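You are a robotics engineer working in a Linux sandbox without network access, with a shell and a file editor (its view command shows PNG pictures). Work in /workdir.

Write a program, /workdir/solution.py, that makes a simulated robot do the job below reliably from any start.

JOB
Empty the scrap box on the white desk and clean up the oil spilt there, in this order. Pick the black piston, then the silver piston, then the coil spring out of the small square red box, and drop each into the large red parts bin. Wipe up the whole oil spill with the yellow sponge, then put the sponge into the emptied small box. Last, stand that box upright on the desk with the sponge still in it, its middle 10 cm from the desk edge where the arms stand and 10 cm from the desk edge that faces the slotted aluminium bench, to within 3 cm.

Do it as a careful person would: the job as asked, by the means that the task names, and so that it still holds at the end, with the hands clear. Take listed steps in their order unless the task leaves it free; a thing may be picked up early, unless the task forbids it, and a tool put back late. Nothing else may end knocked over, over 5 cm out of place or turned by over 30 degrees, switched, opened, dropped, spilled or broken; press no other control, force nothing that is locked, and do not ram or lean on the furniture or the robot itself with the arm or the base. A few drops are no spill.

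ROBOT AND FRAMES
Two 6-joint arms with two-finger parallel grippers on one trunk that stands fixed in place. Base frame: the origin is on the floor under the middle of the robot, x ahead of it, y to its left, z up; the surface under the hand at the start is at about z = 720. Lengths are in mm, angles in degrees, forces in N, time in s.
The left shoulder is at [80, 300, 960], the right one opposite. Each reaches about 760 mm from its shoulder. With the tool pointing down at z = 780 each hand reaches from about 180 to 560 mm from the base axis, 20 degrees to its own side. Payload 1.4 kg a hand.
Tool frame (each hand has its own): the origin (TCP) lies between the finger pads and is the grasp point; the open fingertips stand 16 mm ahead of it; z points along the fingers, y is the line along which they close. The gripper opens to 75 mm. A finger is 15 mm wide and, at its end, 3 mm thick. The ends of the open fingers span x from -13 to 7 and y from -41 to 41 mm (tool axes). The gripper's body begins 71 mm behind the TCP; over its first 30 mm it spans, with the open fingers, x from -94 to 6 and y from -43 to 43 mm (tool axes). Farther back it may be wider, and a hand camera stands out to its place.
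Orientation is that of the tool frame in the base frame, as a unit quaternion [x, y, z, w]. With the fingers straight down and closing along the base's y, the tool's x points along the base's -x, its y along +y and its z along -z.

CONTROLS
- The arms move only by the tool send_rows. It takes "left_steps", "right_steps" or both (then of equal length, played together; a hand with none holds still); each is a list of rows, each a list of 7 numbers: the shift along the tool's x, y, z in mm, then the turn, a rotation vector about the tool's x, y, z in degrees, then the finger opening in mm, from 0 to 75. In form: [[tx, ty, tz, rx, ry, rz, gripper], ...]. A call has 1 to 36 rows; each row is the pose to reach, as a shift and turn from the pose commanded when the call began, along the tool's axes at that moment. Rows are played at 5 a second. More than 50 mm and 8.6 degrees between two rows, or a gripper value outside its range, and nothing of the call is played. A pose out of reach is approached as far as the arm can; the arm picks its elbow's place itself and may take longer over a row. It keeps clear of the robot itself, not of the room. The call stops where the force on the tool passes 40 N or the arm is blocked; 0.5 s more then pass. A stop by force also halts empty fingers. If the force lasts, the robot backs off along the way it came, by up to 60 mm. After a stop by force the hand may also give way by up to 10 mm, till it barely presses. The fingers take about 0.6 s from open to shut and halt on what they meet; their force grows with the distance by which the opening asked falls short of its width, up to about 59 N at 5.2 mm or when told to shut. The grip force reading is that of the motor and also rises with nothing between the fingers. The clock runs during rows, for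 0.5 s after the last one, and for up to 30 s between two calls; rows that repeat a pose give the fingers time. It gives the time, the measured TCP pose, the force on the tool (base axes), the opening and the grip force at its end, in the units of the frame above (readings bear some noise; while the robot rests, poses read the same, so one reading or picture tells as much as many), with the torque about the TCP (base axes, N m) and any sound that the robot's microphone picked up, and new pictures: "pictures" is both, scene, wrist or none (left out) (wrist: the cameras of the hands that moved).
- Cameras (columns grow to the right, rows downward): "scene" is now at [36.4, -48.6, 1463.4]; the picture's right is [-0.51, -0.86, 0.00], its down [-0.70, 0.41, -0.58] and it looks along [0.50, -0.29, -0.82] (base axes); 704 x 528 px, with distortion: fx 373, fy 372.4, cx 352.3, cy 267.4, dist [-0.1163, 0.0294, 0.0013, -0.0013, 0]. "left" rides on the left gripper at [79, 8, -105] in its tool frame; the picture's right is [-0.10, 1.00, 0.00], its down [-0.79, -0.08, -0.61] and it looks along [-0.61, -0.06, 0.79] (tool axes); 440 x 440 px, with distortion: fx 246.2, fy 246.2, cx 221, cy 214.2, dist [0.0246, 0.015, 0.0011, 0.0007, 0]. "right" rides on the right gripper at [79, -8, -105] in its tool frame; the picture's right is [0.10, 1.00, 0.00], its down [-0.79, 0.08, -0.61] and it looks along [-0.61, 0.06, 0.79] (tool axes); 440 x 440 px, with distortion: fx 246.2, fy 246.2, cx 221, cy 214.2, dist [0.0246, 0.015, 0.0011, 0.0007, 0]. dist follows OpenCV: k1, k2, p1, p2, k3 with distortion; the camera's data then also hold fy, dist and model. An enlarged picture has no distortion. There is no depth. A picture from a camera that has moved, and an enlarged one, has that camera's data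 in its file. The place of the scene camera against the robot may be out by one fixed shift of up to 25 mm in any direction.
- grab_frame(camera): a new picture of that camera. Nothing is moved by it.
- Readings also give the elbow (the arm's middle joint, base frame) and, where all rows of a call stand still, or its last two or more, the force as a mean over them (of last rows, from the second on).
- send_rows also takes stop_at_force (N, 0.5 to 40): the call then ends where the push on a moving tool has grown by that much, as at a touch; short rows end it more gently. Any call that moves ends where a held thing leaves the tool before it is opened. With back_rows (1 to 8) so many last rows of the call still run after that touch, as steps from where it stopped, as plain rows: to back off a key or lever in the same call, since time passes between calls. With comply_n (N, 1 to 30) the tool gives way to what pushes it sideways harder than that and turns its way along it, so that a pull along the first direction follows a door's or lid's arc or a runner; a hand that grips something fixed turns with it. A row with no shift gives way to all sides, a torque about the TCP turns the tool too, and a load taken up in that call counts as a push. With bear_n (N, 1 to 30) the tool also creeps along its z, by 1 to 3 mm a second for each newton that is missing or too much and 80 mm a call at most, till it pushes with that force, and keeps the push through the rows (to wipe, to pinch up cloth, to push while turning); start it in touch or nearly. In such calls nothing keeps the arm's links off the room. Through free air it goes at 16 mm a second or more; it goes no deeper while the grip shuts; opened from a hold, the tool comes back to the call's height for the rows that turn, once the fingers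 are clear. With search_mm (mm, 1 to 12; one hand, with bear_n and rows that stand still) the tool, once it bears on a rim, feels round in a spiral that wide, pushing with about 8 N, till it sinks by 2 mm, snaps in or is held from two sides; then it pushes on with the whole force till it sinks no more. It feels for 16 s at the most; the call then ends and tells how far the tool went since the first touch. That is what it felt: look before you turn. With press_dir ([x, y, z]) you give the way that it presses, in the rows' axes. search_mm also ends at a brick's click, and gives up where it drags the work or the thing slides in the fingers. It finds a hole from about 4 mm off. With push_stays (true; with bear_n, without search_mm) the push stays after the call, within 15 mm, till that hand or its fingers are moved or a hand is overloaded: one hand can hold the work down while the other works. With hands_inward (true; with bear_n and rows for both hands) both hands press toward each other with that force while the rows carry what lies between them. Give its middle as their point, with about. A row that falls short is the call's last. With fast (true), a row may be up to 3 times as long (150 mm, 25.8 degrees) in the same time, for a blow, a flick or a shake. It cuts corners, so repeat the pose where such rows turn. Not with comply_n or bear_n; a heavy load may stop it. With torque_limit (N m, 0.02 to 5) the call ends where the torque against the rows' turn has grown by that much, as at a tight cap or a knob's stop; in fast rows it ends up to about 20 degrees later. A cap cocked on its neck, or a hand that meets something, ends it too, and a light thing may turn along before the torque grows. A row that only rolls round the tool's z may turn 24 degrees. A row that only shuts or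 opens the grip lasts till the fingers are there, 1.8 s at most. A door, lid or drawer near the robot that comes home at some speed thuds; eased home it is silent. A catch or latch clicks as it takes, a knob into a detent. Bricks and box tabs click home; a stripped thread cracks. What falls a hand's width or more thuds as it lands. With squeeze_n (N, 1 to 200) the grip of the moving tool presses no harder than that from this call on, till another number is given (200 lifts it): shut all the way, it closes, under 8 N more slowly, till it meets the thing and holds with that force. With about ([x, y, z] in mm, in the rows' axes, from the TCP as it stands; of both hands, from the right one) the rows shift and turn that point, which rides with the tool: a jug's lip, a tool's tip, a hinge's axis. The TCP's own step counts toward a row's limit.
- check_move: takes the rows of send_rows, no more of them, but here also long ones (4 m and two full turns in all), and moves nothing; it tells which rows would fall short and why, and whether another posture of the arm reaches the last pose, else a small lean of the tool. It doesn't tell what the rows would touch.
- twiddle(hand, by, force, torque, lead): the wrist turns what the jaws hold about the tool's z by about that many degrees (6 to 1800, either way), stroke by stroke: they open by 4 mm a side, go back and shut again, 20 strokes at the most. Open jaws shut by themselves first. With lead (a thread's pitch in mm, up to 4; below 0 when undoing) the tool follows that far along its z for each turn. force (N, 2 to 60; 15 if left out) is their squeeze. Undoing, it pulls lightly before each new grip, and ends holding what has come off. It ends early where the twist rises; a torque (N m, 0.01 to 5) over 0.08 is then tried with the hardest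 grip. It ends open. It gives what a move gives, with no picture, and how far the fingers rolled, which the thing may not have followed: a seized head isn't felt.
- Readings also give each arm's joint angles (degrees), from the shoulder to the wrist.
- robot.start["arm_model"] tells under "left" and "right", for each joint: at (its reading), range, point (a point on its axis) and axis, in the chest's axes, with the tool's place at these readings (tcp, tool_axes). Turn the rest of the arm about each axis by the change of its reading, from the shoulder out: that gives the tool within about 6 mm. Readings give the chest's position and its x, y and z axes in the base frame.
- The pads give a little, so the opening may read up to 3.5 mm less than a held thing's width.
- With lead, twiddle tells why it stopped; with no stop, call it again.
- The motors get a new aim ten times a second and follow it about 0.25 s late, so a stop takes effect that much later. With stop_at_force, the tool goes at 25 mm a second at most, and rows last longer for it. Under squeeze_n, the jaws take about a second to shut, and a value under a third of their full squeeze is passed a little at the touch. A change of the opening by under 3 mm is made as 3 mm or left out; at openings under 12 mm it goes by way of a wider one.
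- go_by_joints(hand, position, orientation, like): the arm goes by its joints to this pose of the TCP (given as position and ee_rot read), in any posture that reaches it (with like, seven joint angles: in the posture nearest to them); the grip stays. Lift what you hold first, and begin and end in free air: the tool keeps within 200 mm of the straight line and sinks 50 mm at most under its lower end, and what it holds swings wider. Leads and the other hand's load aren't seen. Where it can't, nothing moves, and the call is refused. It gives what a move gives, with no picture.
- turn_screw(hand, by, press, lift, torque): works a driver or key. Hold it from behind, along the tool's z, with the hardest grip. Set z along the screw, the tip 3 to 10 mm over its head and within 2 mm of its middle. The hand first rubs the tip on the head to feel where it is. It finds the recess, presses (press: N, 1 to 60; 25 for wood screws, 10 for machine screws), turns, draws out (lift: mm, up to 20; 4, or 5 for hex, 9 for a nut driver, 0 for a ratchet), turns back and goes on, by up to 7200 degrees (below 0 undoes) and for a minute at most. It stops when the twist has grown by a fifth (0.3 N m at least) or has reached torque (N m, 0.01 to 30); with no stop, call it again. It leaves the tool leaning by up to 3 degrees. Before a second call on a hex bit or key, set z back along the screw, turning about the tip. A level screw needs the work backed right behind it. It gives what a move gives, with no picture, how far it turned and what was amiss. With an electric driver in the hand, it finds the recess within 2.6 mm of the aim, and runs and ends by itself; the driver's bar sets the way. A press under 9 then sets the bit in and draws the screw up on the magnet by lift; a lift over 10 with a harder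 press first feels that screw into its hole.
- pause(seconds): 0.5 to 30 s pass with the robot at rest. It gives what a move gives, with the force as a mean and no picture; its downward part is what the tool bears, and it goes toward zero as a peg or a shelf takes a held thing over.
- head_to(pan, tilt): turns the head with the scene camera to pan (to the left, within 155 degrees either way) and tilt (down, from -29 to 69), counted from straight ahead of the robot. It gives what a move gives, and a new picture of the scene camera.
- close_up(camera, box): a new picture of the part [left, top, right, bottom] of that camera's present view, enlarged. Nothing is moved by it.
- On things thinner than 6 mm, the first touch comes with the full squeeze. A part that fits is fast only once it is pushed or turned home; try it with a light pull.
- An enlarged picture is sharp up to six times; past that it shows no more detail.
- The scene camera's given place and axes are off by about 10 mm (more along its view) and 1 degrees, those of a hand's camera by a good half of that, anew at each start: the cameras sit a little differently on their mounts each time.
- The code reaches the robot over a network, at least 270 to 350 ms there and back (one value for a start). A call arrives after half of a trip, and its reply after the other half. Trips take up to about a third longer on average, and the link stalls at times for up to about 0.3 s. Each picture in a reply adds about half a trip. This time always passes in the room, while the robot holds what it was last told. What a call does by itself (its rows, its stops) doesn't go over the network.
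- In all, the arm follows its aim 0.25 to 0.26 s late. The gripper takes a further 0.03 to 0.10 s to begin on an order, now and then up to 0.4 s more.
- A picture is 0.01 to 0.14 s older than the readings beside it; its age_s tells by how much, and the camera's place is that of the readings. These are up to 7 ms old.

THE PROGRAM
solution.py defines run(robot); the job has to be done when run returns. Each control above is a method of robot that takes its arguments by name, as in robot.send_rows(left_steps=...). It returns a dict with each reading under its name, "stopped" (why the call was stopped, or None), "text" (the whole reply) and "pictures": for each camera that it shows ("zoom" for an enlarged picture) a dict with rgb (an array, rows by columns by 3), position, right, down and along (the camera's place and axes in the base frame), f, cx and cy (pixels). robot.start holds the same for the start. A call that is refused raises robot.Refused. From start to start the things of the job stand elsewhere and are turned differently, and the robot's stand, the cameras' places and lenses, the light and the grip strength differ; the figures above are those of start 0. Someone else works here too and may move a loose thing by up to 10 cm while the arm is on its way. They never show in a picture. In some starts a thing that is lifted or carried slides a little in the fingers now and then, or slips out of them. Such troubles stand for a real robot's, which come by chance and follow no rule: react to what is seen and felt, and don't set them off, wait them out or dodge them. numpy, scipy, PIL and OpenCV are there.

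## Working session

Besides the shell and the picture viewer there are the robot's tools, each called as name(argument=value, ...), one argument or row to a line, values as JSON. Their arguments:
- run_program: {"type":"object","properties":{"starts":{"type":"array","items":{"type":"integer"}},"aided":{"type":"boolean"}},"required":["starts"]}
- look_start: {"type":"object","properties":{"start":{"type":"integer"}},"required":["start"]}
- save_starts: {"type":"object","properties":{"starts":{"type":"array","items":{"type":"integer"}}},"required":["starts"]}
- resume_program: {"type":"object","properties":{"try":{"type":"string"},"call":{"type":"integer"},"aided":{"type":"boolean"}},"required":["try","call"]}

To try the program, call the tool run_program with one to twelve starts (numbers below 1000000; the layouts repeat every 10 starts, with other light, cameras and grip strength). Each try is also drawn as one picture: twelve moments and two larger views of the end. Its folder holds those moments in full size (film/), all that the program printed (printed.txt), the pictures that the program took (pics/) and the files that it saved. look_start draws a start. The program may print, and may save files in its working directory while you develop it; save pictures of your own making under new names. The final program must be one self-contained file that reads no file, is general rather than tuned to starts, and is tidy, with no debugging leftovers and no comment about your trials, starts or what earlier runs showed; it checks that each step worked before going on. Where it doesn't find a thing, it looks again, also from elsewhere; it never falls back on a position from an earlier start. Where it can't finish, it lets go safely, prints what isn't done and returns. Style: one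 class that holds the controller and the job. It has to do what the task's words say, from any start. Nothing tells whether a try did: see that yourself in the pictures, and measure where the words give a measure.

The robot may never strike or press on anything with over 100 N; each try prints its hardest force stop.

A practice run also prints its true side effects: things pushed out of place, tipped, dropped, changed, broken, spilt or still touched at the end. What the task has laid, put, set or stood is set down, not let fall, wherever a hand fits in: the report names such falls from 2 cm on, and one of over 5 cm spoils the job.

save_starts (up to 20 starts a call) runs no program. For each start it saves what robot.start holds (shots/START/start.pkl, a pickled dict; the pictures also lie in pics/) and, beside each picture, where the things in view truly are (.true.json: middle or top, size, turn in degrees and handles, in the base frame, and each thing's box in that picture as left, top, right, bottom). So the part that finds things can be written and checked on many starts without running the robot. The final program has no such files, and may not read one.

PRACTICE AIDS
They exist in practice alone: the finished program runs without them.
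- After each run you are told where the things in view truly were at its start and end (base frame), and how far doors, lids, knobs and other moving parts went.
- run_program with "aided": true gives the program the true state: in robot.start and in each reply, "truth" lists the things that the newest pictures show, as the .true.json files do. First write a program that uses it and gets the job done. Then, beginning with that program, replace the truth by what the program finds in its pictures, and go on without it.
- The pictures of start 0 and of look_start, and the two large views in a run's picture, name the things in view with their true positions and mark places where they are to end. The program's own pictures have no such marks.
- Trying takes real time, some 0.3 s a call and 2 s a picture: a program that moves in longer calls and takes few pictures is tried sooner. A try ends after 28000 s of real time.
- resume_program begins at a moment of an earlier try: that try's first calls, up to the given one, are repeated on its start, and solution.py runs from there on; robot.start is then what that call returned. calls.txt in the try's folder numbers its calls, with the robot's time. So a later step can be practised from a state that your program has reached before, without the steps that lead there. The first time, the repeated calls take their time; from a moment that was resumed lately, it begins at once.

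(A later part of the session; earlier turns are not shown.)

run_program(
  starts=[152,153,154,155,156,157,158,159,160,161],
  aided=true,
)

```text
start 152: the program ran to its end; ended at 529 s after 224 calls; force stops 0; side effects: none; picture: runs/028_start152/film.png
truly, at the start (base frame, mm): large piston middle [436.0, -215.0, 735.0], turned -144.0 degrees; parts bin middle [640.0, -61.0, 783.0], turned 22.0 degrees; small piston middle [429.0, -261.0, 735.0], turned -144.0 degrees; coil spring middle [456.0, -241.0, 732.0], turned -144.0 degrees; sponge middle [370.0, -170.0, 731.0]; reject box middle [433.0, -237.0, 740.0], turned -144.0 degrees; white desk top [570.0, -150.0, 720.0], turned -180.0 degrees; space bar middle [601.0, -520.0, 744.0], slid to -0.0 (shut 0.0, open 2.0); network cable middle [587.0, -77.0, 727.0]; escape key middle [704.0, -403.0, 744.0], slid to -0.0 (shut 0.0, open 2.0); laptop middle [619.0, -545.0, 736.0], turned -93.0 degrees; hex bolt middle [687.0, -112.0, 729.0], turned -169.0 degrees; hex bolt middle [672.0, -73.0, 729.0], turned -35.0 degrees; hex bolt middle [655.0, -33.0, 729.0], turned 99.0 degrees; hex bolt middle [639.0, 5.0, 729.0], turned -128.0 degrees; enter key middle [635.0, -649.0, 744.0], slid to -0.0 (shut 0.0, open 2.0)
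truly, at the end (base frame, mm): large piston middle [701.0, -59.0, 735.0], turned -86.0 degrees; parts bin middle [650.0, -67.0, 782.0], turned 20.0 degrees; small piston middle [706.0, -42.0, 735.0], turned -31.0 degrees; sponge middle [404.0, -79.0, 735.0]; reject box middle [412.0, -72.0, 740.0], turned -145.0 degrees; white desk top [570.0, -150.0, 720.0], turned -180.0 degrees; space bar middle [601.0, -520.0, 744.0], slid to -0.0 (shut 0.0, open 2.0); sticky note middle [526.0, -659.0, 744.0], turned -89.0 degrees; laptop middle [619.0, -545.0, 736.0], turned -93.0 degrees; hex bolt middle [651.0, -1.0, 728.0], turned -129.0 degrees; large piston middle [838.0, 268.0, 828.0], turned -180.0 degrees; small piston middle [838.0, 242.0, 828.0], turned -180.0 degrees
truly, parts that move: space bar slides from 0 (shut) to 2 (open) mm: -0 at the start, -0 to -0 on the way, -0 at the end; escape key slides from 0 (shut) to 2 (open) mm: -0 at the start, -0 to -0 on the way, -0 at the end; enter key slides from 0 (shut) to 2 (open) mm: -0 at the start, -0 to -0 on the way, -0 at the end; laptop lid turns from 0 (shut) to 130 (open) degrees: 112 at the start, 112 to 112 on the way, 112 at the end
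The job is done.

start 153: the program ran to its end; ended at 410 s after 168 calls; force stops 0; side effects: none; picture: runs/028_start153/film.png
truly, at the start (base frame, mm): large piston middle [509.0, -269.0, 735.0], turned -102.0 degrees; parts bin middle [762.0, -130.0, 782.0], turned 13.0 degrees; small piston middle [534.0, -308.0, 735.0], turned -102.0 degrees; coil spring middle [541.0, -276.0, 732.0], turned -102.0 degrees; sponge middle [420.0, -220.0, 731.0]; reject box middle [521.0, -288.0, 740.0], turned -102.0 degrees; white desk top [620.0, -200.0, 720.0], turned 180.0 degrees; air shut-off valve middle [203.0, 545.0, 911.0], turned to 90.0 degrees (shut 0.0, open 90.0); wide-bore barrel middle [424.0, 564.0, 816.0], turned 116.0 degrees; narrow-bore barrel middle [480.0, 564.0, 816.0], turned 79.0 degrees; wide-bore barrel middle [424.0, 620.0, 816.0], turned 5.0 degrees; wide-bore barrel middle [536.0, 564.0, 816.0], turned 42.0 degrees; narrow-bore barrel middle [480.0, 620.0, 816.0], turned -32.0 degrees; barrel tray middle [480.0, 620.0, 805.0], turned 180.0 degrees
truly, at the end (base frame, mm): parts bin middle [762.0, -130.0, 782.0], turned 13.0 degrees; sponge middle [474.0, -108.0, 735.0]; reject box middle [471.0, -120.0, 740.0], turned -97.0 degrees; white desk top [620.0, -200.0, 720.0], turned 180.0 degrees; wide-bore barrel middle [424.0, 564.0, 816.0], turned 116.0 degrees; narrow-bore barrel middle [480.0, 564.0, 816.0], turned 79.0 degrees; wide-bore barrel middle [424.0, 620.0, 816.0], turned 5.0 degrees; wide-bore barrel middle [536.0, 564.0, 816.0], turned 42.0 degrees; narrow-bore barrel middle [480.0, 620.0, 816.0], turned -32.0 degrees; barrel tray middle [480.0, 620.0, 805.0], turned 180.0 degrees; space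 bar middle [651.0, -570.0, 744.0], slid to -0.0 (shut 0.0, open 2.0)
truly, parts that move: air shut-off valve turns from 0 (shut) to 90 (open) degrees: 90 at the start, 90 to 90 on the way, 90 at the end; space bar slides from 0 (shut) to 2 (open) mm: -0 at the start, -0 to -0 on the way, -0 at the end; escape key slides from 0 (shut) to 2 (open) mm: -0 at the start, -0 to -0 on the way, -0 at the end; enter key slides from 0 (shut) to 2 (open) mm: -0 at the start, -0 to -0 on the way, -0 at the end
The job is done.

start 154: the program ran to its end; ended at 342 s after 140 calls; force stops 0; side effects: none; picture: runs/028_start154/film.png
truly, at the start (base frame, mm): large piston middle [348.0, -223.0, 735.0], turned -173.0 degrees; parts bin middle [622.0, -133.0, 784.0], turned -141.0 degrees; small piston middle [319.0, -260.0, 735.0], turned -173.0 degrees; coil spring middle [352.0, -256.0, 732.0], turned -173.0 degrees; sponge middle [320.0, -170.0, 731.0]; reject box middle [334.0, -241.0, 740.0], turned -173.0 degrees; white desk top [520.0, -150.0, 720.0], turned 180.0 degrees; wide-bore barrel middle [324.0, 614.0, 816.0], turned 116.0 degrees; narrow-bore barrel middle [380.0, 614.0, 816.0], turned 79.0 degrees; wide-bore barrel middle [436.0, 614.0, 816.0], turned 42.0 degrees; cap pusher middle [655.0, 417.0, 840.0], slid to 0.0 (shut 0.0, open 74.0); barrel tray middle [380.0, 670.0, 805.0], turned 180.0 degrees; network cable middle [536.0, -78.0, 727.0]
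truly, at the end (base frame, mm): parts bin middle [622.0, -133.0, 784.0], turned -141.0 degrees; small piston middle [640.0, -88.0, 732.0], turned -110.0 degrees; coil spring middle [680.0, -153.0, 733.0], turned 83.0 degrees; sponge middle [358.0, -60.0, 735.0]; reject box middle [360.0, -67.0, 740.0], turned -172.0 degrees; white desk top [520.0, -150.0, 720.0], turned 180.0 degrees; space bar middle [551.0, -520.0, 744.0], slid to -0.0 (shut 0.0, open 2.0); sticky note middle [475.0, -659.0, 744.0], turned -89.0 degrees; laptop middle [569.0, -545.0, 736.0], turned -93.0 degrees; wide-bore barrel middle [324.0, 614.0, 816.0], turned 116.0 degrees; narrow-bore barrel middle [380.0, 614.0, 816.0], turned 79.0 degrees; wide-bore barrel middle [436.0, 614.0, 816.0], turned 42.0 degrees; escape key middle [654.0, -404.0, 744.0], slid to -0.0 (shut 0.0, open 2.0); cap pusher middle [655.0, 417.0, 840.0], slid to 0.0 (shut 0.0, open 74.0); enter key middle [584.0, -650.0, 744.0], slid to -0.0 (shut 0.0, open 2.0); narrow-bore barrel middle [380.0, 670.0, 816.0], turned -32.0 degrees
truly, parts that move: cap pusher slides from 0 (shut) to 74 (open) mm: 0 at the start, 0 to 0 on the way, 0 at the end; space bar slides from 0 (shut) to 2 (open) mm: -0 at the start, -0 to -0 on the way, -0 at the end; escape key slides from 0 (shut) to 2 (open) mm: -0 at the start, -0 to -0 on the way, -0 at the end; enter key slides from 0 (shut) to 2 (open) mm: -0 at the start, -0 to -0 on the way, -0 at the end
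The job is done.

start 155: the program ran to its end; ended at 362 s after 149 calls; force stops 0; side effects: none; picture: runs/028_start155/film.png
truly, at the start (base frame, mm): large piston middle [484.0, -317.0, 735.0], turned 98.0 degrees; parts bin middle [757.0, -109.0, 782.0], turned 166.0 degrees; small piston middle [447.0, -288.0, 735.0], turned 98.0 degrees; sponge middle [420.0, -220.0, 731.0]; reject box middle [466.0, -303.0, 740.0], turned 98.0 degrees; white desk top [620.0, -200.0, 720.0], turned -180.0 degrees; wide-bore barrel middle [424.0, 564.0, 816.0], turned 116.0 degrees; narrow-bore barrel middle [480.0, 564.0, 816.0], turned 79.0 degrees; wide-bore barrel middle [424.0, 620.0, 816.0], turned 5.0 degrees; wide-bore barrel middle [536.0, 564.0, 816.0], turned 42.0 degrees; narrow-bore barrel middle [480.0, 620.0, 816.0], turned -32.0 degrees; barrel tray middle [480.0, 620.0, 805.0], turned -180.0 degrees
truly, at the end (base frame, mm): parts bin middle [757.0, -109.0, 782.0], turned 166.0 degrees; sponge middle [460.0, -113.0, 735.0]; reject box middle [460.0, -113.0, 740.0], turned 101.0 degrees; white desk top [620.0, -200.0, 720.0], turned -180.0 degrees; air shut-off valve middle [203.0, 545.0, 911.0], turned to 90.0 degrees (shut 0.0, open 90.0); wide-bore barrel middle [424.0, 564.0, 816.0], turned 116.0 degrees; narrow-bore barrel middle [480.0, 564.0, 816.0], turned 79.0 degrees; wide-bore barrel middle [424.0, 620.0, 816.0], turned 5.0 degrees; wide-bore barrel middle [536.0, 564.0, 816.0], turned 42.0 degrees; narrow-bore barrel middle [480.0, 620.0, 816.0], turned -32.0 degrees; barrel tray middle [480.0, 620.0, 805.0], turned -180.0 degrees; space bar middle [651.0, -570.0, 744.0], slid to -0.0 (shut 0.0, open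 2.0)
truly, parts that move: space bar slides from 0 (shut) to 2 (open) mm: -0 at the start, -0 to -0 on the way, -0 at the end; air shut-off valve turns from 0 (shut) to 90 (open) degrees: 90 at the start, 90 to 90 on the way, 90 at the end; escape key slides from 0 (shut) to 2 (open) mm: -0 at the start, -0 to -0 on the way, -0 at the end; enter key slides from 0 (shut) to 2 (open) mm: -0 at the start, -0 to -0 on the way, -0 at the end
The job is done.

start 156: the program ran to its end; ended at 342 s after 145 calls; force stops 0; side effects: none; picture: runs/028_start156/film.png
truly, at the start (base frame, mm): large piston middle [488.0, -324.0, 735.0], turned 127.0 degrees; parts bin middle [693.0, -255.0, 782.0], turned 1.0 degrees; coil spring middle [462.0, -344.0, 732.0], turned 126.0 degrees; sponge middle [370.0, -220.0, 731.0]; reject box middle [466.0, -321.0, 740.0], turned 127.0 degrees; white desk top [570.0, -200.0, 720.0], turned -180.0 degrees; cap pusher middle [705.0, 367.0, 840.0], slid to 0.0 (shut 0.0, open 74.0); sticky note middle [526.0, -709.0, 744.0], turned -89.0 degrees; space bar middle [601.0, -570.0, 744.0], slid to -0.0 (shut 0.0, open 2.0)
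truly, at the end (base frame, mm): large piston middle [746.0, -302.0, 731.0], turned -11.0 degrees; parts bin middle [693.0, -255.0, 782.0], turned 1.0 degrees; small piston middle [727.0, -222.0, 730.0], turned -146.0 degrees; sponge middle [412.0, -106.0, 735.0]; reject box middle [413.0, -107.0, 740.0], turned 134.0 degrees; white desk top [570.0, -200.0, 720.0], turned -180.0 degrees; wide-bore barrel middle [486.0, 564.0, 816.0], turned 42.0 degrees; cap pusher middle [705.0, 367.0, 840.0], slid to 0.0 (shut 0.0, open 74.0); barrel tray middle [430.0, 620.0, 805.0], turned -180.0 degrees; space bar middle [601.0, -570.0, 744.0], slid to -0.0 (shut 0.0, open 2.0); sticky note middle [526.0, -709.0, 744.0], turned -89.0 degrees; laptop middle [619.0, -595.0, 736.0], turned -93.0 degrees
truly, parts that move: cap pusher slides from 0 (shut) to 74 (open) mm: 0 at the start, 0 to 0 on the way, 0 at the end; space bar slides from 0 (shut) to 2 (open) mm: -0 at the start, -0 to -0 on the way, -0 at the end; escape key slides from 0 (shut) to 2 (open) mm: -0 at the start, -0 to -0 on the way, -0 at the end; laptop lid turns from 0 (shut) to 130 (open) degrees: 112 at the start, 112 to 112 on the way, 112 at the end; enter key slides from 0 (shut) to 2 (open) mm: -0 at the start, -0 to -0 on the way, -0 at the end
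The job is done.

start 157: the program ran to its end; ended at 356 s after 143 calls; force stops 0; side effects: none; picture: runs/028_start157/film.png
truly, at the start (base frame, mm): large piston middle [326.0, -243.0, 735.0], turned 74.0 degrees; parts bin middle [654.0, -112.0, 782.0], turned -8.0 degrees; small piston middle [303.0, -202.0, 735.0], turned 74.0 degrees; coil spring middle [294.0, -234.0, 732.0], turned 74.0 degrees; sponge middle [320.0, -120.0, 731.0]; reject box middle [315.0, -223.0, 740.0], turned 74.0 degrees; white desk top [520.0, -100.0, 720.0], turned -180.0 degrees; space bar middle [551.0, -470.0, 744.0], slid to -0.0 (shut 0.0, open 2.0); escape key middle [654.0, -353.0, 744.0], slid to -0.0 (shut 0.0, open 2.0); laptop middle [569.0, -495.0, 736.0], turned -93.0 degrees; hex bolt middle [669.0, -180.0, 728.0], turned 160.0 degrees; network cable middle [536.0, -28.0, 727.0]; sticky note middle [476.0, -609.0, 744.0], turned -89.0 degrees; enter key middle [585.0, -599.0, 744.0], slid to -0.0 (shut 0.0, open 2.0); small piston middle [788.0, 292.0, 828.0], turned -180.0 degrees; large piston middle [788.0, 318.0, 828.0], turned -180.0 degrees
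truly, at the end (base frame, mm): large piston middle [697.0, -101.0, 731.0], turned 102.0 degrees; parts bin middle [654.0, -112.0, 782.0], turned -8.0 degrees; sponge middle [372.0, -16.0, 735.0]; reject box middle [372.0, -17.0, 740.0], turned 75.0 degrees; white desk top [520.0, -100.0, 720.0], turned -180.0 degrees; space bar middle [551.0, -470.0, 744.0], slid to -0.0 (shut 0.0, open 2.0); sticky note middle [476.0, -609.0, 744.0], turned -89.0 degrees; laptop middle [569.0, -495.0, 736.0], turned -93.0 degrees; network cable middle [536.0, -28.0, 727.0]; small piston middle [788.0, 292.0, 828.0], turned -180.0 degrees; large piston middle [788.0, 318.0, 828.0], turned -180.0 degrees; enter key middle [585.0, -599.0, 744.0], slid to -0.0 (shut 0.0, open 2.0); escape key middle [654.0, -353.0, 744.0], slid to -0.0 (shut 0.0, open 2.0); small piston middle [814.0, 292.0, 828.0], turned -180.0 degrees; large piston middle [814.0, 318.0, 828.0], turned -180.0 degrees; small piston middle [840.0, 292.0, 828.0], turned -180.0 degrees
truly, parts that move: space bar slides from 0 (shut) to 2 (open) mm: -0 at the start, -0 to -0 on the way, -0 at the end; escape key slides from 0 (shut) to 2 (open) mm: -0 at the start, -0 to -0 on the way, -0 at the end; enter key slides from 0 (shut) to 2 (open) mm: -0 at the start, -0 to -0 on the way, -0 at the end; laptop lid turns from 0 (shut) to 130 (open) degrees: 112 at the start, 112 to 112 on the way, 112 at the end
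The job is done.

start 158: the program ran to its end; ended at 406 s after 171 calls; force stops 0; side effects: none; picture: runs/028_start158/film.png
truly, at the start (base frame, mm): large piston middle [445.0, -304.0, 735.0], turned 81.0 degrees; parts bin middle [743.0, -130.0, 782.0], turned 147.0 degrees; small piston middle [418.0, -266.0, 735.0], turned 81.0 degrees; coil spring middle [413.0, -299.0, 732.0], turned 81.0 degrees; sponge middle [420.0, -170.0, 731.0]; reject box middle [432.0, -286.0, 740.0], turned 81.0 degrees; white desk top [620.0, -150.0, 720.0], turned -180.0 degrees; wide-bore barrel middle [424.0, 614.0, 816.0], turned 116.0 degrees; narrow-bore barrel middle [480.0, 614.0, 816.0], turned 79.0 degrees; wide-bore barrel middle [536.0, 614.0, 816.0], turned 42.0 degrees; space bar middle [651.0, -520.0, 744.0], slid to -0.0 (shut 0.0, open 2.0); network cable middle [636.0, -78.0, 727.0]; cap pusher middle [755.0, 417.0, 840.0], slid to 0.0 (shut 0.0, open 74.0); barrel tray middle [480.0, 670.0, 805.0], turned -180.0 degrees; laptop middle [669.0, -545.0, 736.0], turned -93.0 degrees; sticky note middle [576.0, -659.0, 744.0], turned -89.0 degrees
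truly, at the end (base frame, mm): parts bin middle [743.0, -130.0, 782.0], turned 147.0 degrees; sponge middle [458.0, -72.0, 735.0]; reject box middle [459.0, -65.0, 740.0], turned 89.0 degrees; white desk top [620.0, -150.0, 720.0], turned -180.0 degrees; wide-bore barrel middle [424.0, 614.0, 816.0], turned 116.0 degrees; narrow-bore barrel middle [480.0, 614.0, 816.0], turned 79.0 degrees; wide-bore barrel middle [536.0, 614.0, 816.0], turned 42.0 degrees; cap pusher middle [755.0, 417.0, 840.0], slid to 0.0 (shut 0.0, open 74.0); barrel tray middle [480.0, 670.0, 805.0], turned -180.0 degrees; wide-bore barrel middle [536.0, 670.0, 816.0], turned -69.0 degrees; space bar middle [651.0, -520.0, 744.0], slid to -0.0 (shut 0.0, open 2.0); sticky note middle [576.0, -659.0, 744.0], turned -89.0 degrees
truly, parts that move: space bar slides from 0 (shut) to 2 (open) mm: -0 at the start, -0 to -0 on the way, -0 at the end; cap pusher slides from 0 (shut) to 74 (open) mm: 0 at the start, 0 to 0 on the way, 0 at the end; escape key slides from 0 (shut) to 2 (open) mm: -0 at the start, -0 to -0 on the way, -0 at the end; enter key slides from 0 (shut) to 2 (open) mm: -0 at the start, -0 to -0 on the way, -0 at the end
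The job is done.

start 159: the program ran to its end; ended at 343 s after 143 calls; force stops 0; side effects: none; picture: runs/028_start159/film.png
truly, at the start (base frame, mm): large piston middle [310.0, -360.0, 735.0], turned -41.0 degrees; parts bin middle [635.0, -175.0, 782.0], turned 139.0 degrees; small piston middle [357.0, -358.0, 735.0], turned -42.0 degrees; coil spring middle [332.0, -336.0, 732.0], turned -41.0 degrees; sponge middle [320.0, -220.0, 731.0]; reject box middle [333.0, -359.0, 740.0], turned -41.0 degrees; white desk top [520.0, -200.0, 720.0], turned -180.0 degrees; wide-bore barrel middle [324.0, 564.0, 816.0], turned 116.0 degrees; narrow-bore barrel middle [380.0, 564.0, 816.0], turned 79.0 degrees; wide-bore barrel middle [436.0, 564.0, 816.0], turned 42.0 degrees; barrel tray middle [380.0, 620.0, 805.0], turned -180.0 degrees; cap pusher middle [655.0, 367.0, 840.0], slid to 0.0 (shut 0.0, open 74.0); wide-bore barrel middle [436.0, 620.0, 816.0], turned -69.0 degrees
truly, at the end (base frame, mm): parts bin middle [635.0, -175.0, 782.0], turned 139.0 degrees; sponge middle [359.0, -127.0, 735.0]; reject box middle [361.0, -126.0, 740.0], turned -44.0 degrees; white desk top [520.0, -200.0, 720.0], turned -180.0 degrees; wide-bore barrel middle [324.0, 564.0, 816.0], turned 116.0 degrees; narrow-bore barrel middle [380.0, 564.0, 816.0], turned 79.0 degrees; space bar middle [551.0, -570.0, 744.0], slid to -0.0 (shut 0.0, open 2.0); wide-bore barrel middle [436.0, 564.0, 816.0], turned 42.0 degrees; barrel tray middle [380.0, 620.0, 805.0], turned -180.0 degrees; laptop middle [569.0, -595.0, 736.0], turned -93.0 degrees; sticky note middle [476.0, -709.0, 744.0], turned -89.0 degrees; cap pusher middle [655.0, 367.0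, 840.0], slid to 0.0 (shut 0.0, open 74.0); wide-bore barrel middle [436.0, 620.0, 816.0], turned -69.0 degrees; escape key middle [654.0, -453.0, 744.0], slid to -0.0 (shut 0.0, open 2.0); hex bolt middle [614.0, -238.0, 728.0], turned -78.0 degrees; network cable middle [536.0, -128.0, 727.0]
truly, parts that move: cap pusher slides from 0 (shut) to 74 (open) mm: 0 at the start, 0 to 0 on the way, 0 at the end; space bar slides from 0 (shut) to 2 (open) mm: -0 at the start, -0 to -0 on the way, -0 at the end; escape key slides from 0 (shut) to 2 (open) mm: -0 at the start, -0 to -0 on the way, -0 at the end; enter key slides from 0 (shut) to 2 (open) mm: -0 at the start, -0 to -0 on the way, -0 at the end
The job is done.

start 160: the program ran to its end; ended at 381 s after 157 calls; force stops 0; side effects: none; picture: runs/028_start160/film.png
truly, at the start (base frame, mm): large piston middle [439.0, -233.0, 735.0], turned 163.0 degrees; parts bin middle [630.0, -119.0, 784.0], turned 93.0 degrees; small piston middle [398.0, -256.0, 735.0], turned 163.0 degrees; coil spring middle [429.0, -265.0, 732.0], turned 163.0 degrees; sponge middle [320.0, -170.0, 731.0]; reject box middle [419.0, -244.0, 740.0], turned 163.0 degrees; white desk top [520.0, -150.0, 720.0], turned 180.0 degrees; wide-bore barrel middle [436.0, 614.0, 816.0], turned 42.0 degrees; cap pusher middle [655.0, 417.0, 840.0], slid to 0.0 (shut 0.0, open 74.0); barrel tray middle [380.0, 670.0, 805.0], turned 180.0 degrees
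truly, at the end (base frame, mm): parts bin middle [631.0, -118.0, 783.0], turned 94.0 degrees; small piston middle [609.0, -108.0, 730.0], turned 127.0 degrees; coil spring middle [696.0, -117.0, 732.0], turned 126.0 degrees; sponge middle [361.0, -81.0, 735.0]; reject box middle [363.0, -76.0, 740.0], turned 172.0 degrees; white desk top [520.0, -150.0, 720.0], turned 180.0 degrees; space bar middle [551.0, -520.0, 744.0], slid to -0.0 (shut 0.0, open 2.0); sticky note middle [475.0, -659.0, 744.0], turned -89.0 degrees; laptop middle [569.0, -545.0, 736.0], turned -93.0 degrees; wide-bore barrel middle [324.0, 614.0, 816.0], turned 116.0 degrees; narrow-bore barrel middle [380.0, 614.0, 816.0], turned 79.0 degrees; wide-bore barrel middle [436.0, 614.0, 816.0], turned 42.0 degrees; escape key middle [654.0, -404.0, 744.0], slid to -0.0 (shut 0.0, open 2.0); cap pusher middle [655.0, 417.0, 840.0], slid to 0.0 (shut 0.0, open 74.0); enter key middle [584.0, -650.0, 744.0], slid to -0.0 (shut 0.0, open 2.0); barrel tray middle [380.0, 670.0, 805.0], turned 180.0 degrees
truly, parts that move: cap pusher slides from 0 (shut) to 74 (open) mm: 0 at the start, 0 to 0 on the way, 0 at the end; space bar slides from 0 (shut) to 2 (open) mm: -0 at the start, -0 to -0 on the way, -0 at the end; escape key slides from 0 (shut) to 2 (open) mm: -0 at the start, -0 to -0 on the way, -0 at the end; enter key slides from 0 (shut) to 2 (open) mm: -0 at the start, -0 to -0 on the way, -0 at the end; laptop lid turns from 0 (shut) to 130 (open) degrees: 112 at the start, 112 to 112 on the way, 112 at the end
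The job is done.

start 161: the program ran to its end; ended at 355 s after 147 calls; force stops 0; side effects: none; picture: runs/028_start161/film.png
truly, at the start (base frame, mm): large piston middle [332.0, -252.0, 735.0], turned 78.0 degrees; parts bin middle [645.0, -135.0, 782.0], turned 74.0 degrees; small piston middle [307.0, -213.0, 735.0], turned 77.0 degrees; coil spring middle [300.0, -245.0, 732.0], turned 78.0 degrees; sponge middle [320.0, -120.0, 731.0]; reject box middle [320.0, -233.0, 740.0], turned 78.0 degrees; white desk top [520.0, -100.0, 720.0], turned -180.0 degrees; space bar middle [551.0, -470.0, 744.0], slid to -0.0 (shut 0.0, open 2.0)
truly, at the end (base frame, mm): large piston middle [713.0, -108.0, 731.0], turned -147.0 degrees; parts bin middle [645.0, -135.0, 782.0], turned 74.0 degrees; small piston middle [667.0, -137.0, 730.0], turned -47.0 degrees; coil spring middle [739.0, -131.0, 732.0], turned 74.0 degrees; sponge middle [363.0, -23.0, 735.0]; reject box middle [362.0, -22.0, 740.0], turned 71.0 degrees; white desk top [520.0, -100.0, 720.0], turned -180.0 degrees; space bar middle [551.0, -470.0, 744.0], slid to -0.0 (shut 0.0, open 2.0); sticky note middle [476.0, -609.0, 744.0], turned -89.0 degrees; laptop middle [569.0, -495.0, 736.0], turned -93.0 degrees; enter key middle [585.0, -599.0, 744.0], slid to -0.0 (shut 0.0, open 2.0); escape key middle [654.0, -353.0, 744.0], slid to -0.0 (shut 0.0, open 2.0); cap pusher middle [655.0, 467.0, 840.0], slid to 0.0 (shut 0.0, open 74.0); wide-bore barrel middle [436.0, 664.0, 816.0], turned 42.0 degrees
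truly, parts that move: space bar slides from 0 (shut) to 2 (open) mm: -0 at the start, -0 to -0 on the way, -0 at the end; enter key slides from 0 (shut) to 2 (open) mm: -0 at the start, -0 to -0 on the way, -0 at the end; escape key slides from 0 (shut) to 2 (open) mm: -0 at the start, -0 to -0 on the way, -0 at the end; cap pusher slides from 0 (shut) to 74 (open) mm: 0 at the start, 0 to 0 on the way, 0 at the end; laptop lid turns from 0 (shut) to 130 (open) degrees: 112 at the start, 112 to 112 on the way, 112 at the end
The job is done.
```

```bash
cd /workdir && python3 summ.py runs/028_start15* runs/028_start16*; cat oilpics.sh; cat lg.sh; cat tmp/ttrail.py | head -30
```

```text
028_start152 224 P D - P D - P MOVED#81:parts bin[10. -6. -1.] D - STOP#95:left S W down B S W sits MOVED#167:box[ 3. -4.  0.] MOVED#169:box[ 3. -3.  0.] L sits MOVED#181:box[ 3. -5.  0.] MOVED#183:box[ 3. -3.  0.] L sits L B down
028_start153 168 P D - P D - P D - S W sits L B down
028_start154 140 P D - P D - P D - MOVED#91:box[ 2. -4.  0.] STOP#93:left S W sits L B down
028_start155 149 P D - P D - P D - S W sits L B down
028_start156 145 P D - P D - P D - STOP#98:left S W sits L B down
028_start157 143 P D - P D - P D - STOP#95:left S W sits L B down
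028_start158 171 P D - MOVED#39:silver piston[ 24. -20.   0.] P D - P D - STOP#96:left S W sits L B down B down
028_start159 143 P D - P D - P D - S W sits L B down
028_start160 157 P D - P D - P D - STOP#105:left S STOP#110:left STOP#114:left STOP#118:left STOP#122:left W sits L B down
028_start161 147 P D - P D - MOVED#69:box[-1. -5.  0.] P D - STOP#92:left S STOP#97:left STOP#98:left STOP#102:left STOP#106:left STOP#110:left STOP#111:left W sits L B down
#!/bin/bash
for r in "$@"; do grep -B3 "^look_for_oil" runs/$r/log.txt | grep close_up | awk -v r=$r '{printf "runs/%s/v%03d.jpg ", r, substr($1,2)}'; done
#!/bin/bash
# lg.sh run from to : condensed log between calls
awk -v a=$2 -v b=$3 '/^  #/{n=substr($1,2)+0} n>=a && n<=b' runs/$1/log.txt | grep -v -e "^fit_block" -e "^refine" -e "^locate" -e "^parts_in_box" -e "^over_bin" -e "^fingertip" | sed -e 's/send_rows//' -e 's/  */ /g' | cut -c1-${4:-150}
import glob,re,sys,numpy as np
np.set_printoptions(precision=0,suppress=True,linewidth=200)
for r in sys.argv[1:]:
    on=False; T=[]; Z=[]; sz=None; W=0; F=[]
    for l in open(r+'/log.txt'):
        m=re.match(r'take_hold\(sponge, \[(.*?)\]',l)
        if m: sz=float(m[1].split()[2])-720
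        if l.startswith('plan_strokes'): on=True; W+=1
        if l.startswith('wipe('): on=False
        m=re.match(r' move to \[(.*?)\] err \[(.*?)\]',l)
        if m and on and W==1:
            p=np.array(m[1].split(),float); e=np.array(m[2].split(),float)
            if p[2]<748: T.append(np.hypot(*e[:2])); Z.append(e[2]); yaw=p[3]
    if T: print(r[5:],f'sz {sz:.1f} W {W} yaw {yaw:.0f} trail',np.array(T),'z',np.array(Z))
```

```bash
cd /workdir && ./lg.sh 028_start152 70 125 190
```

```text
 #70 close_up right [134, 94, 364, 324]
see_box True [ 431.7 -232.9 720. 34.5] rise -3.4 slant [-1.1 2.6 -0.1]
match_part -> (coil spring, False, [ 452.2 -231.9 724. 0. ], 0.72, 0.53)
home_in([ 456.3 -239.4 744.3 114.2 8. -14. ], [ 434.9 -231.1 720. 34.7], fn, ([-2.7 -3.8 47.7 0. 0. 0. ], [-2.7 -3.8 16.3 0. 0. 0. ])) -> [ 453. -241.3 744.3 113.9 8. -14. ]
 #71 [9] t=173.6 p=[454.2, -242.1, 748.8] F=[-3.5, -1.5, 2.5] w=22.7/0.1 
 TRUTH coil spring [ 458. -242. 732. 0. 0.] -143.0
 TRUTH reject box [ 435. -237. 740. -143. 0.] -143.0
 move to [ 453. -241.3 744.3 113.9 8. -14. ] err [ 1.2 -0.8 1.1 -0.1 0.1 -0.1] True
 #72 [2] t=175.4 p=[456.5, -242.5, 748.9] F=[-2.5, 0.3, 1.7] w=14.4/26.3 
 TRUTH coil spring [ 458. -241. 734. 0. 15.] -130.0
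take_hold(coil spring, [ 457.4 -235.6 724. 0. ], <(36, 3)>) -> True
 #73 [8] t=177.9 p=[455.8, -242.3, 763.2] F=[0.6, -0.7, -2.3] w=14.4/25.8 
 TRUTH coil spring [ 457. -241. 747. 0. 15.] -130.0
 INHAND coil spring [ 1.5 3.1 15.9]
 move to [ 456.5 -242.5 762.5 113.5 7.9 -14.4] err [-0.7 0.2 -2.7 0. 0. 0.4] True
 #74 close_up right [145, 97, 379, 331]
see_box True [ 433.4 -231.7 720. 34.8] rise -4.2 slant [-1. 2.5 -0.1]
 #75 [10] t=181.6 p=[454.1, -243.0, 807.8] F=[0.5, -0.3, -2.4] w=14.4/25.9 
 TRUTH coil spring [ 455. -241. 792. 0. 15.] -130.0
 INHAND coil spring [ 0.7 3. 15.7]
 move to [ 455. -241.8 805. 113.5 7.9 -14.3] err [-0.9 -1.2 -1.4 0.1 -0. 0.3] True
leave_box() -> None
pick_part((coil spring, False, [ 457.4 -235.6 724. 0. ], 0.93, 1.00), (), ([ 456.3 -239.4 744.3 114.2 8. -14. ])) -> True
plan_drop() -> [629.4 -49.9 841.7 22.8 45. 0. ]
 #76 [33] t=189.9 p=[629.7, -51.6, 908.4] F=[-5.4, -2.2, 0.1] w=14.4/25.4 
 TRUTH coil spring [639. -57. 890. 0. 36.] 135.0
 INHAND coil spring [ 9.4 -8.6 17.1]
 move to [629.4 -49.9 899. 22.8 45. 0. ] err [ 0.3 -1.7 5.2 -0.1 0.4 -0. ] True
 #77 close_up scene [131, 114, 604, 468]
bin_stays() -> True
 #78 [10] t=193.6 p=[630.4, -50.0, 848.9] F=[0.0, -1.1, 1.5] w=14.4/25.8 
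 TRUTH coil spring [640. -55. 831. 0. 36.] 134.0
 INHAND coil spring [ 8.6 -8.4 17.1]
 move to [629.4 -49.9 841.7 22.8 45. 0. ] err [ 1. -0.1 3. -0.3 0.3 0.2] True
 #79 close_up scene [131, 114, 604, 468]
bin_stays() -> True
 #80 [2] t=195.7 p=[630.3, -50.1, 848.1] F=[-2.1, -0.1, 1.0] w=35.3/0.1 ['heard: thud']
 TRUTH coil spring [620. -28. 733. 0. 87.] 19.0
 #81 [10] t=198.6 p=[630.2, -50.2, 896.6] F=[0.3, -1.1, -2.3] w=35.3/0.0 
 TRUTH large piston [701. -59. 735. 0. 180.] -86.0
 TRUTH parts bin [650. -67. 782. 20. 0.] 20.0
 TRUTH small piston [706. -42. 735. 0. 180.] -31.0
 TRUTH coil spring [607. -47. 732. 0. 90.] -176.0
 move to [630.3 -50.1 899. 22.5 45.2 0.2] err [-0.1 -0.1 -6.6 -0.1 -0.4 -0. ] True
 #82 [7] t=200.9 p=[630.7, -49.7, 899.3] F=[-0.2, 0.3, -2.7] w=35.3/0.1 
 move to [630.3 -50.1 899. 22.5 45.2 0.2] err [ 0.4 0.4 -3.9 0.2 -0.3 -0. ] True
drop_into_bin() -> True
 #83 [23] t=206.4 p=[299.7, -418.7, 967.1] F=[0.4, 0.5, -1.2] w=35.3/0.0 
 move to [ 300. -420. 960. -25. 15. 0.] err [-0.3 1.3 2.9 0.2 0.4 0.3] True
 #84 close_up scene [131, 114, 604, 468]
sponge_in_box(<view>) -> False
survey() -> <view>
stray_spots(<view>) -> ()
search_desk(coil spring, 0) -> None
scrap_part(coil spring) -> None
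 #85 close_up scene [131, 114, 604, 468]
sponge_in_box(<view>) -> False
survey() -> <view>
 #86 close_up scene [258, 247, 397, 351]
look_for_oil() -> 1.12
box_near_oil() -> False
 #87 [2] t=210.6 p=[299.7, -419.1, 967.5] F=[1.0, 1.1, -1.1] w=52.2/0.0 
 #88 [17] t=214.8 p=[362.8, -165.6, 802.6] F=[-2.3, -2.1, 0.2] w=52.2/0.1 
 move to [ 363.6 -165.1 798.4 3.6 24. 0. ] err [-0.8 -0.5 -0. -0.3 -0.1 -0. ] True
 #89 close_up right [123, 0, 347, 223]
sight_sponge() -> [ 373.2 -162.1 720. 0.6]
 #90 [7] t=217.9 p=[368.0, -161.9, 803.2] F=[-3.0, -2.3, 1.2] w=52.2/0.0 
 move to [ 367.4 -162.2 798.4 0.6 24. 0. ] err [0.6 0.3 0.9 0.1 0.2 0.2] True
 #91 close_up right [121, 0, 347, 226]
sight_sponge() -> [ 373. -161.7 720. 0.6]
 #92 [9] t=221.3 p=[367.4, -160.7, 768.6] F=[0.4, -0.3, 2.1] w=52.2/0.1 
 move to [ 367.1 -161.8 765.4 0.6 24. 0. ] err [ 0.3 1.1 -0.3 0. 0.2 0.2] True
 #93 close_up right [98, 3, 363, 267]
sight_sponge() -> [ 371.4 -161.6 720. 0.2]
home_in([ 363.6 -165.1 743.4 3.6 24. 0. ], [ 369.5 -164.7 720. 3.6], fn, ([ 0. 0. 55. 0. 0. 0.], [ 0. 0. 22. 0. 0. 0.])) -> [ 365.5 -161.7 743.4 0.2 24. 0. ]
 #94 [9] t=224.7 p=[366.0, -161.8, 747.3] F=[-1.6, -2.2, 0.7] w=52.2/0.1 
 move to [ 365.5 -161.7 743.4 0.2 24. 0. ] err [ 0.5 -0.1 -0.1 -0.1 -0.1 -0. ] True
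STOPPED 'stopped in row 2 (right hand): the held thing left the tool; the commanded pose is now the measured one'
 #95 [2] t=226.7 p=[366.8, -161.7, 747.9] F=[0.4, 0.3, 1.0] w=16.9/8.8 ['stopped in row 2 (right hand): the held thing left the tool; the commanded pose is now the measured one']
 #96 [2] t=228.0 p=[366.9, -161.7, 747.9] F=[0.0, 0.1, 1.4] w=16.9/8.0 
take_hold(sponge, [ 371.4 -161.6 720. 0.2], <(24, 3)>) -> True
 #97 [8] t=230.4 p=[366.8, -161.7, 765.5] F=[1.0, -0.2, -2.4] w=16.9/7.1 
 TRUTH sponge [ 370. -170. 746. 0. 0.] 
 INHAND sponge [ 5.9 -8.7 18.7]
 move to [ 366.9 -161.7 761.9 0. 24.2 -0. ] err [-0.1 0. -0.4 0.1 0.1 0.1] True
 #98 close_up right [137, 87, 330, 280]
sponge_in_hand() -> <(440, 440)>
pick_sponge() -> True
plan_strokes(4) -> ((<(2, 6)>, <(2, 6)>, <(2, 6)>, <(2, 6)>, <(2, 6)>), <(7, 3)>)
 #99 [12] t=235.3 p=[394.9, -52.6, 765.7] F=[-1.7, -2.9, 0.3] w=16.9/7.4 
 TRUTH sponge [400. -64. 746. 0. 0.] 
 INHAND sponge [ 6.2 -12.3 18.8]
 move to [394.3 -51.7 761.3 10.9 23.9 -0. ] err [ 0.6 -0.9 0.4 -0.1 0. -0. ] True
 #100 [17] t=239.6 p=[420.1, -148.2, 747.9] F=[1.9, 2.6, 0.3] w=16.9/8.1 
 TRUTH sponge [ 424. -152. 732. 0. 0.] 
 INHAND sponge [ 4.8 -5. 15.3]
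 move to [ 414.7 -157.7 738.8 10.9 23.9 -0. ] err [5.4 9.5 5.1 0.7 1.6 1.4] True
 #101 [17] t=243.8 p=[393.3, -53.4, 761.7] F=[0.7, 0.1, -2.6] w=16.9/7.2 
 TRUTH sponge [398. -66. 741. 0. 0.] 
 INHAND sponge [ 7.1 -13.1 19.7]
 move to [394.3 -51.7 761.3 10.9 23.9 -0. ] err [-1. -1.7 -3.6 -0.3 -0.4 -0.9] True
 #102 [8] t=246.3 p=[410.3, -40.8, 763.4] F=[-1.9, -2.2, 1.2] w=16.9/7.4 
 TRUTH sponge [414. -51. 744. 0. 0.] 
 INHAND sponge [ 7. -10.8 18.1]
 move to [412.4 -39.1 761.3 10.9 23.9 -0. ] err [-2.1 -1.7 -1.9 0.1 -0.5 -0.4] True
 #103 [18] t=250.8 p=[440.0, -144.3, 747.9] F=[2.5, 2.8, 0.2] w=16.9/7.5 
 TRUTH sponge [ 443. -148. 732. 0. 0.] 
 INHAND sponge [ 5.4 -4.8 14.9]
 move to [ 434.5 -153.9 738.8 10.9 23.9 -0. ] err [5.5 9.6 5.1 0.3 1.4 1.5] True
 #104 [17] t=255.0 p=[409.1, -43.5, 759.7] F=[0.0, 0.4, -3.1] w=16.9/7.2 
 TRUTH sponge [414. -56. 739. 0. 0.] 
 INHAND sponge [ 6.9 -13. 19.8]
 move to [412.4 -39.1 761.3 10.9 23.9 -0. ] err [-3.3 -4.4 -5.6 -0.1 -0.8 -1. ] True
 #105 [7] t=257.3 p=[406.8, -44.9, 761.5] F=[0.6, 0.2, -2.4] w=16.9/7.5 
 TRUTH sponge [411. -57. 741. 0. 0.] 
 INHAND sponge [ 7.1 -12.4 19.5]
 move to [409.1 -43.5 761.3 10.8 23.2 -1. ] err [-2.3 -1.4 -3.8 0. -0.8 -0.3] True
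 #106 [8] t=259.7 p=[431.6, -36.1, 766.6] F=[-3.5, -2.4, 1.6] w=16.9/7.3 
 TRUTH sponge [436. -46. 746. 0. 0.] 
 INHAND sponge [ 7. -10.7 19.4]
 move to [432.1 -35.2 761.3 10.9 23.9 -0. ] err [-0.5 -0.9 1.3 -0. -0. -0.2] True
 #107 [18] t=264.2 p=[460.1, -137.4, 748.5] F=[2.8, 2.3, 0.0] w=16.9/7.9 
 TRUTH sponge [ 463. -141. 732. 0. 0.] 
 INHAND sponge [ 5.9 -4.7 15.4]
 move to [ 453.7 -147.2 738.8 10.9 23.9 -0. ] err [6.4 9.8 5.7 0.7 1.5 1.7] True
 #108 [17] t=268.5 p=[430.4, -39.0, 761.5] F=[-0.3, -0.4, -2.2] w=16.9/7.1 
 TRUTH sponge [435. -51. 741. 0. 0.] 
 INHAND sponge [ 7. -12.6 19.4]
 move to [432.1 -35.2 761.3 10.9 23.9 -0. ] err [-1.7 -3.8 -3.8 -0.3 -0.4 -0.7] True
 #109 [8] t=271.0 p=[452.0, -33.6, 766.2] F=[-4.1, -2.8, 0.1] w=16.9/7.9 
 TRUTH sponge [455. -43. 746. 0. 0.] 
 INHAND sponge [ 7.9 -10.1 18.5]
 move to [452.4 -34. 761.3 10.9 23.9 -0. ] err [-0.4 0.4 0.9 -0.1 -0.1 0.2] True
 #110 [18] t=275.5 p=[480.5, -138.1, 748.4] F=[2.8, 2.6, 0.3] w=16.9/8.0 
 TRUTH sponge [ 483. -142. 732. 0. 0.] 
 INHAND sponge [ 6.2 -4.9 15.1]
 move to [ 474.5 -148.9 738.8 10.9 23.9 -0. ] err [ 6. 10.8 5.6 0.8 1.5 1.4] True
 #111 [17] t=279.9 p=[451.8, -38.0, 760.2] F=[1.0, 0.5, -1.9] w=16.9/7.2 
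 TRUTH sponge [456. -50. 739. 0. 0.] 
 INHAND sponge [ 7.8 -12.5 19.8]
 move to [452.4 -34. 761.3 10.9 23.9 -0. ] err [-0.6 -4. -5.1 0.2 -0.4 -0.6] True
 #112 [7] t=282.1 p=[450.2, -38.4, 762.5] F=[1.6, 0.3, -2.7] w=16.9/7.3 
 TRUTH sponge [454. -50. 742. 0. 0.] 
 INHAND sponge [ 7.7 -12. 19.2]
 move to [451.8 -38. 761.3 11.1 23.5 -0.7] err [-1.6 -0.4 -2.8 0.1 -0.4 -0.2] True
 #113 [13] t=285.6 p=[497.3, -168.0, 763.3] F=[-1.2, 0.3, -1.4] w=16.9/6.9 
 TRUTH sponge [ 499. -172. 744. 0. 0.] 
 INHAND sponge [ 7.7 -4.4 17.7]
 move to [ 498.8 -168.6 761.3 10.9 23.9 -0. ] err [-1.5 0.6 -2. -0. -0.3 -0. ] True
 #114 [18] t=290.1 p=[482.4, -55.6, 750.3] F=[-3.4, -2.6, 3.0] w=16.9/7.7 
 TRUTH sponge [488. -68. 732. 0. 0.] 
 INHAND sponge [ 5.6 -13.4 17.6]
 move to [476.7 -53.7 738.8 10.9 23.9 -0. ] err [ 5.7 -1.9 7.5 -0.3 1.1 0. ] True
 #115 [18] t=294.6 p=[495.9, -166.8, 761.5] F=[-1.1, 1.1, -2.9] w=16.9/7.1 
 TRUTH sponge [ 498. -170. 742. 0. 0.] 
 INHAND sponge [ 7.2 -3.9 18.1]
 move to [ 498.8 -168.6 761.3 10.9 23.9 -0. ] err [-2.9 1.8 -3.8 0.4 -0.7 0.7] True
wipe() -> None
free_spots() -> <(19, 2)>
plan_set_down(<(19, 2)>, [ 380. -480.]) -> [ 383.7 -481.5 743.3 16.3 23.9 -0. ]
 #116 [25] t=300.9 p=[383.5, -479.3, 772.0] F=[-1.7, 2.1, 1.8] w=16.9/7.6 
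 TRUTH sponge [ 392. -468. 755. 0. 0.] 
 INHAND sponge [-2.6 8.3 20.3]
 move to [ 383.7 -481.5 768.3 16.3 23.9 -0. ] err [-0.2 2.2 -0.3 0. -0.3 0.3] True
 #117 close_up scene [131, 114, 604, 468]
survey() -> <view>
 #118 close_up scene [258, 247, 397, 351]
look_for_oil() -> 0.02
box_near_oil() -> True
free_spots() -> <(9, 2)>
plan_set_down(<(9, 2)>, [ 383.5 -479.3]) -> [ 383.6 -401.2 743.3 13.1 23.9 -0. ]
 #119 [10] t=305.3 p=[384.1, -401.3, 764.5] F=[2.1, -1.3, -3.0] w=16.9/7.3 
 TRUTH sponge [ 389. -395. 746. 0. 0.] 
 INHAND sponge [ 2.7 4.8 19.4]
 move to [ 383.6 -401.2 761.3 13.1 23.9 -0. ] err [ 0.5 -0.1 -0.8 0.1 -0.1 0.4] True
 #120 [10] t=308.1 p=[385.1, -401.0, 746.1] F=[-1.8, 0.1, 5.4] w=16.9/8.2 
 TRUTH sponge [ 391. -395. 732. 0. 0.] 
 INHAND sponge [ 0.1 4.4 15.8]
 move to [ 383.6 -401.2 739.3 13.1 23.9 -0. ] err [1.5 0.2 2.8 0.1 0.3 0.1] True
 #121 [2] t=309.6 p=[385.6, -401.2, 745.8] F=[-1.8, -0.4, 3.3] w=51.8/0.1 
 #122 [10] t=312.5 p=[384.9, -400.2, 793.5] F=[-0.3, -0.4, -1.5] w=51.8/0.1 
 move to [ 385.6 -401.2 791.8 13.2 24.3 -0.1] err [-0.7 1. -2.3 0. -0.2 0.2] True
set_down(<(9, 2)>) -> None
 #123 [15] t=316.4 p=[299.1, -420.5, 963.3] F=[-0.1, 1.0, -1.5] w=51.8/0.0 
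 move to [ 300. -420. 960. -25. 15. 0.] err [-0.9 -0.5 -0.7 -0. 0.2 0.1] True
 #124 close_up scene [131, 114, 604, 468]
sponge_in_box(<view>) -> False
survey() -> <view>
 #125 close_up scene [258, 247, 397, 351]
look_for_oil() -> 0.02
box_near_oil() -> True
```

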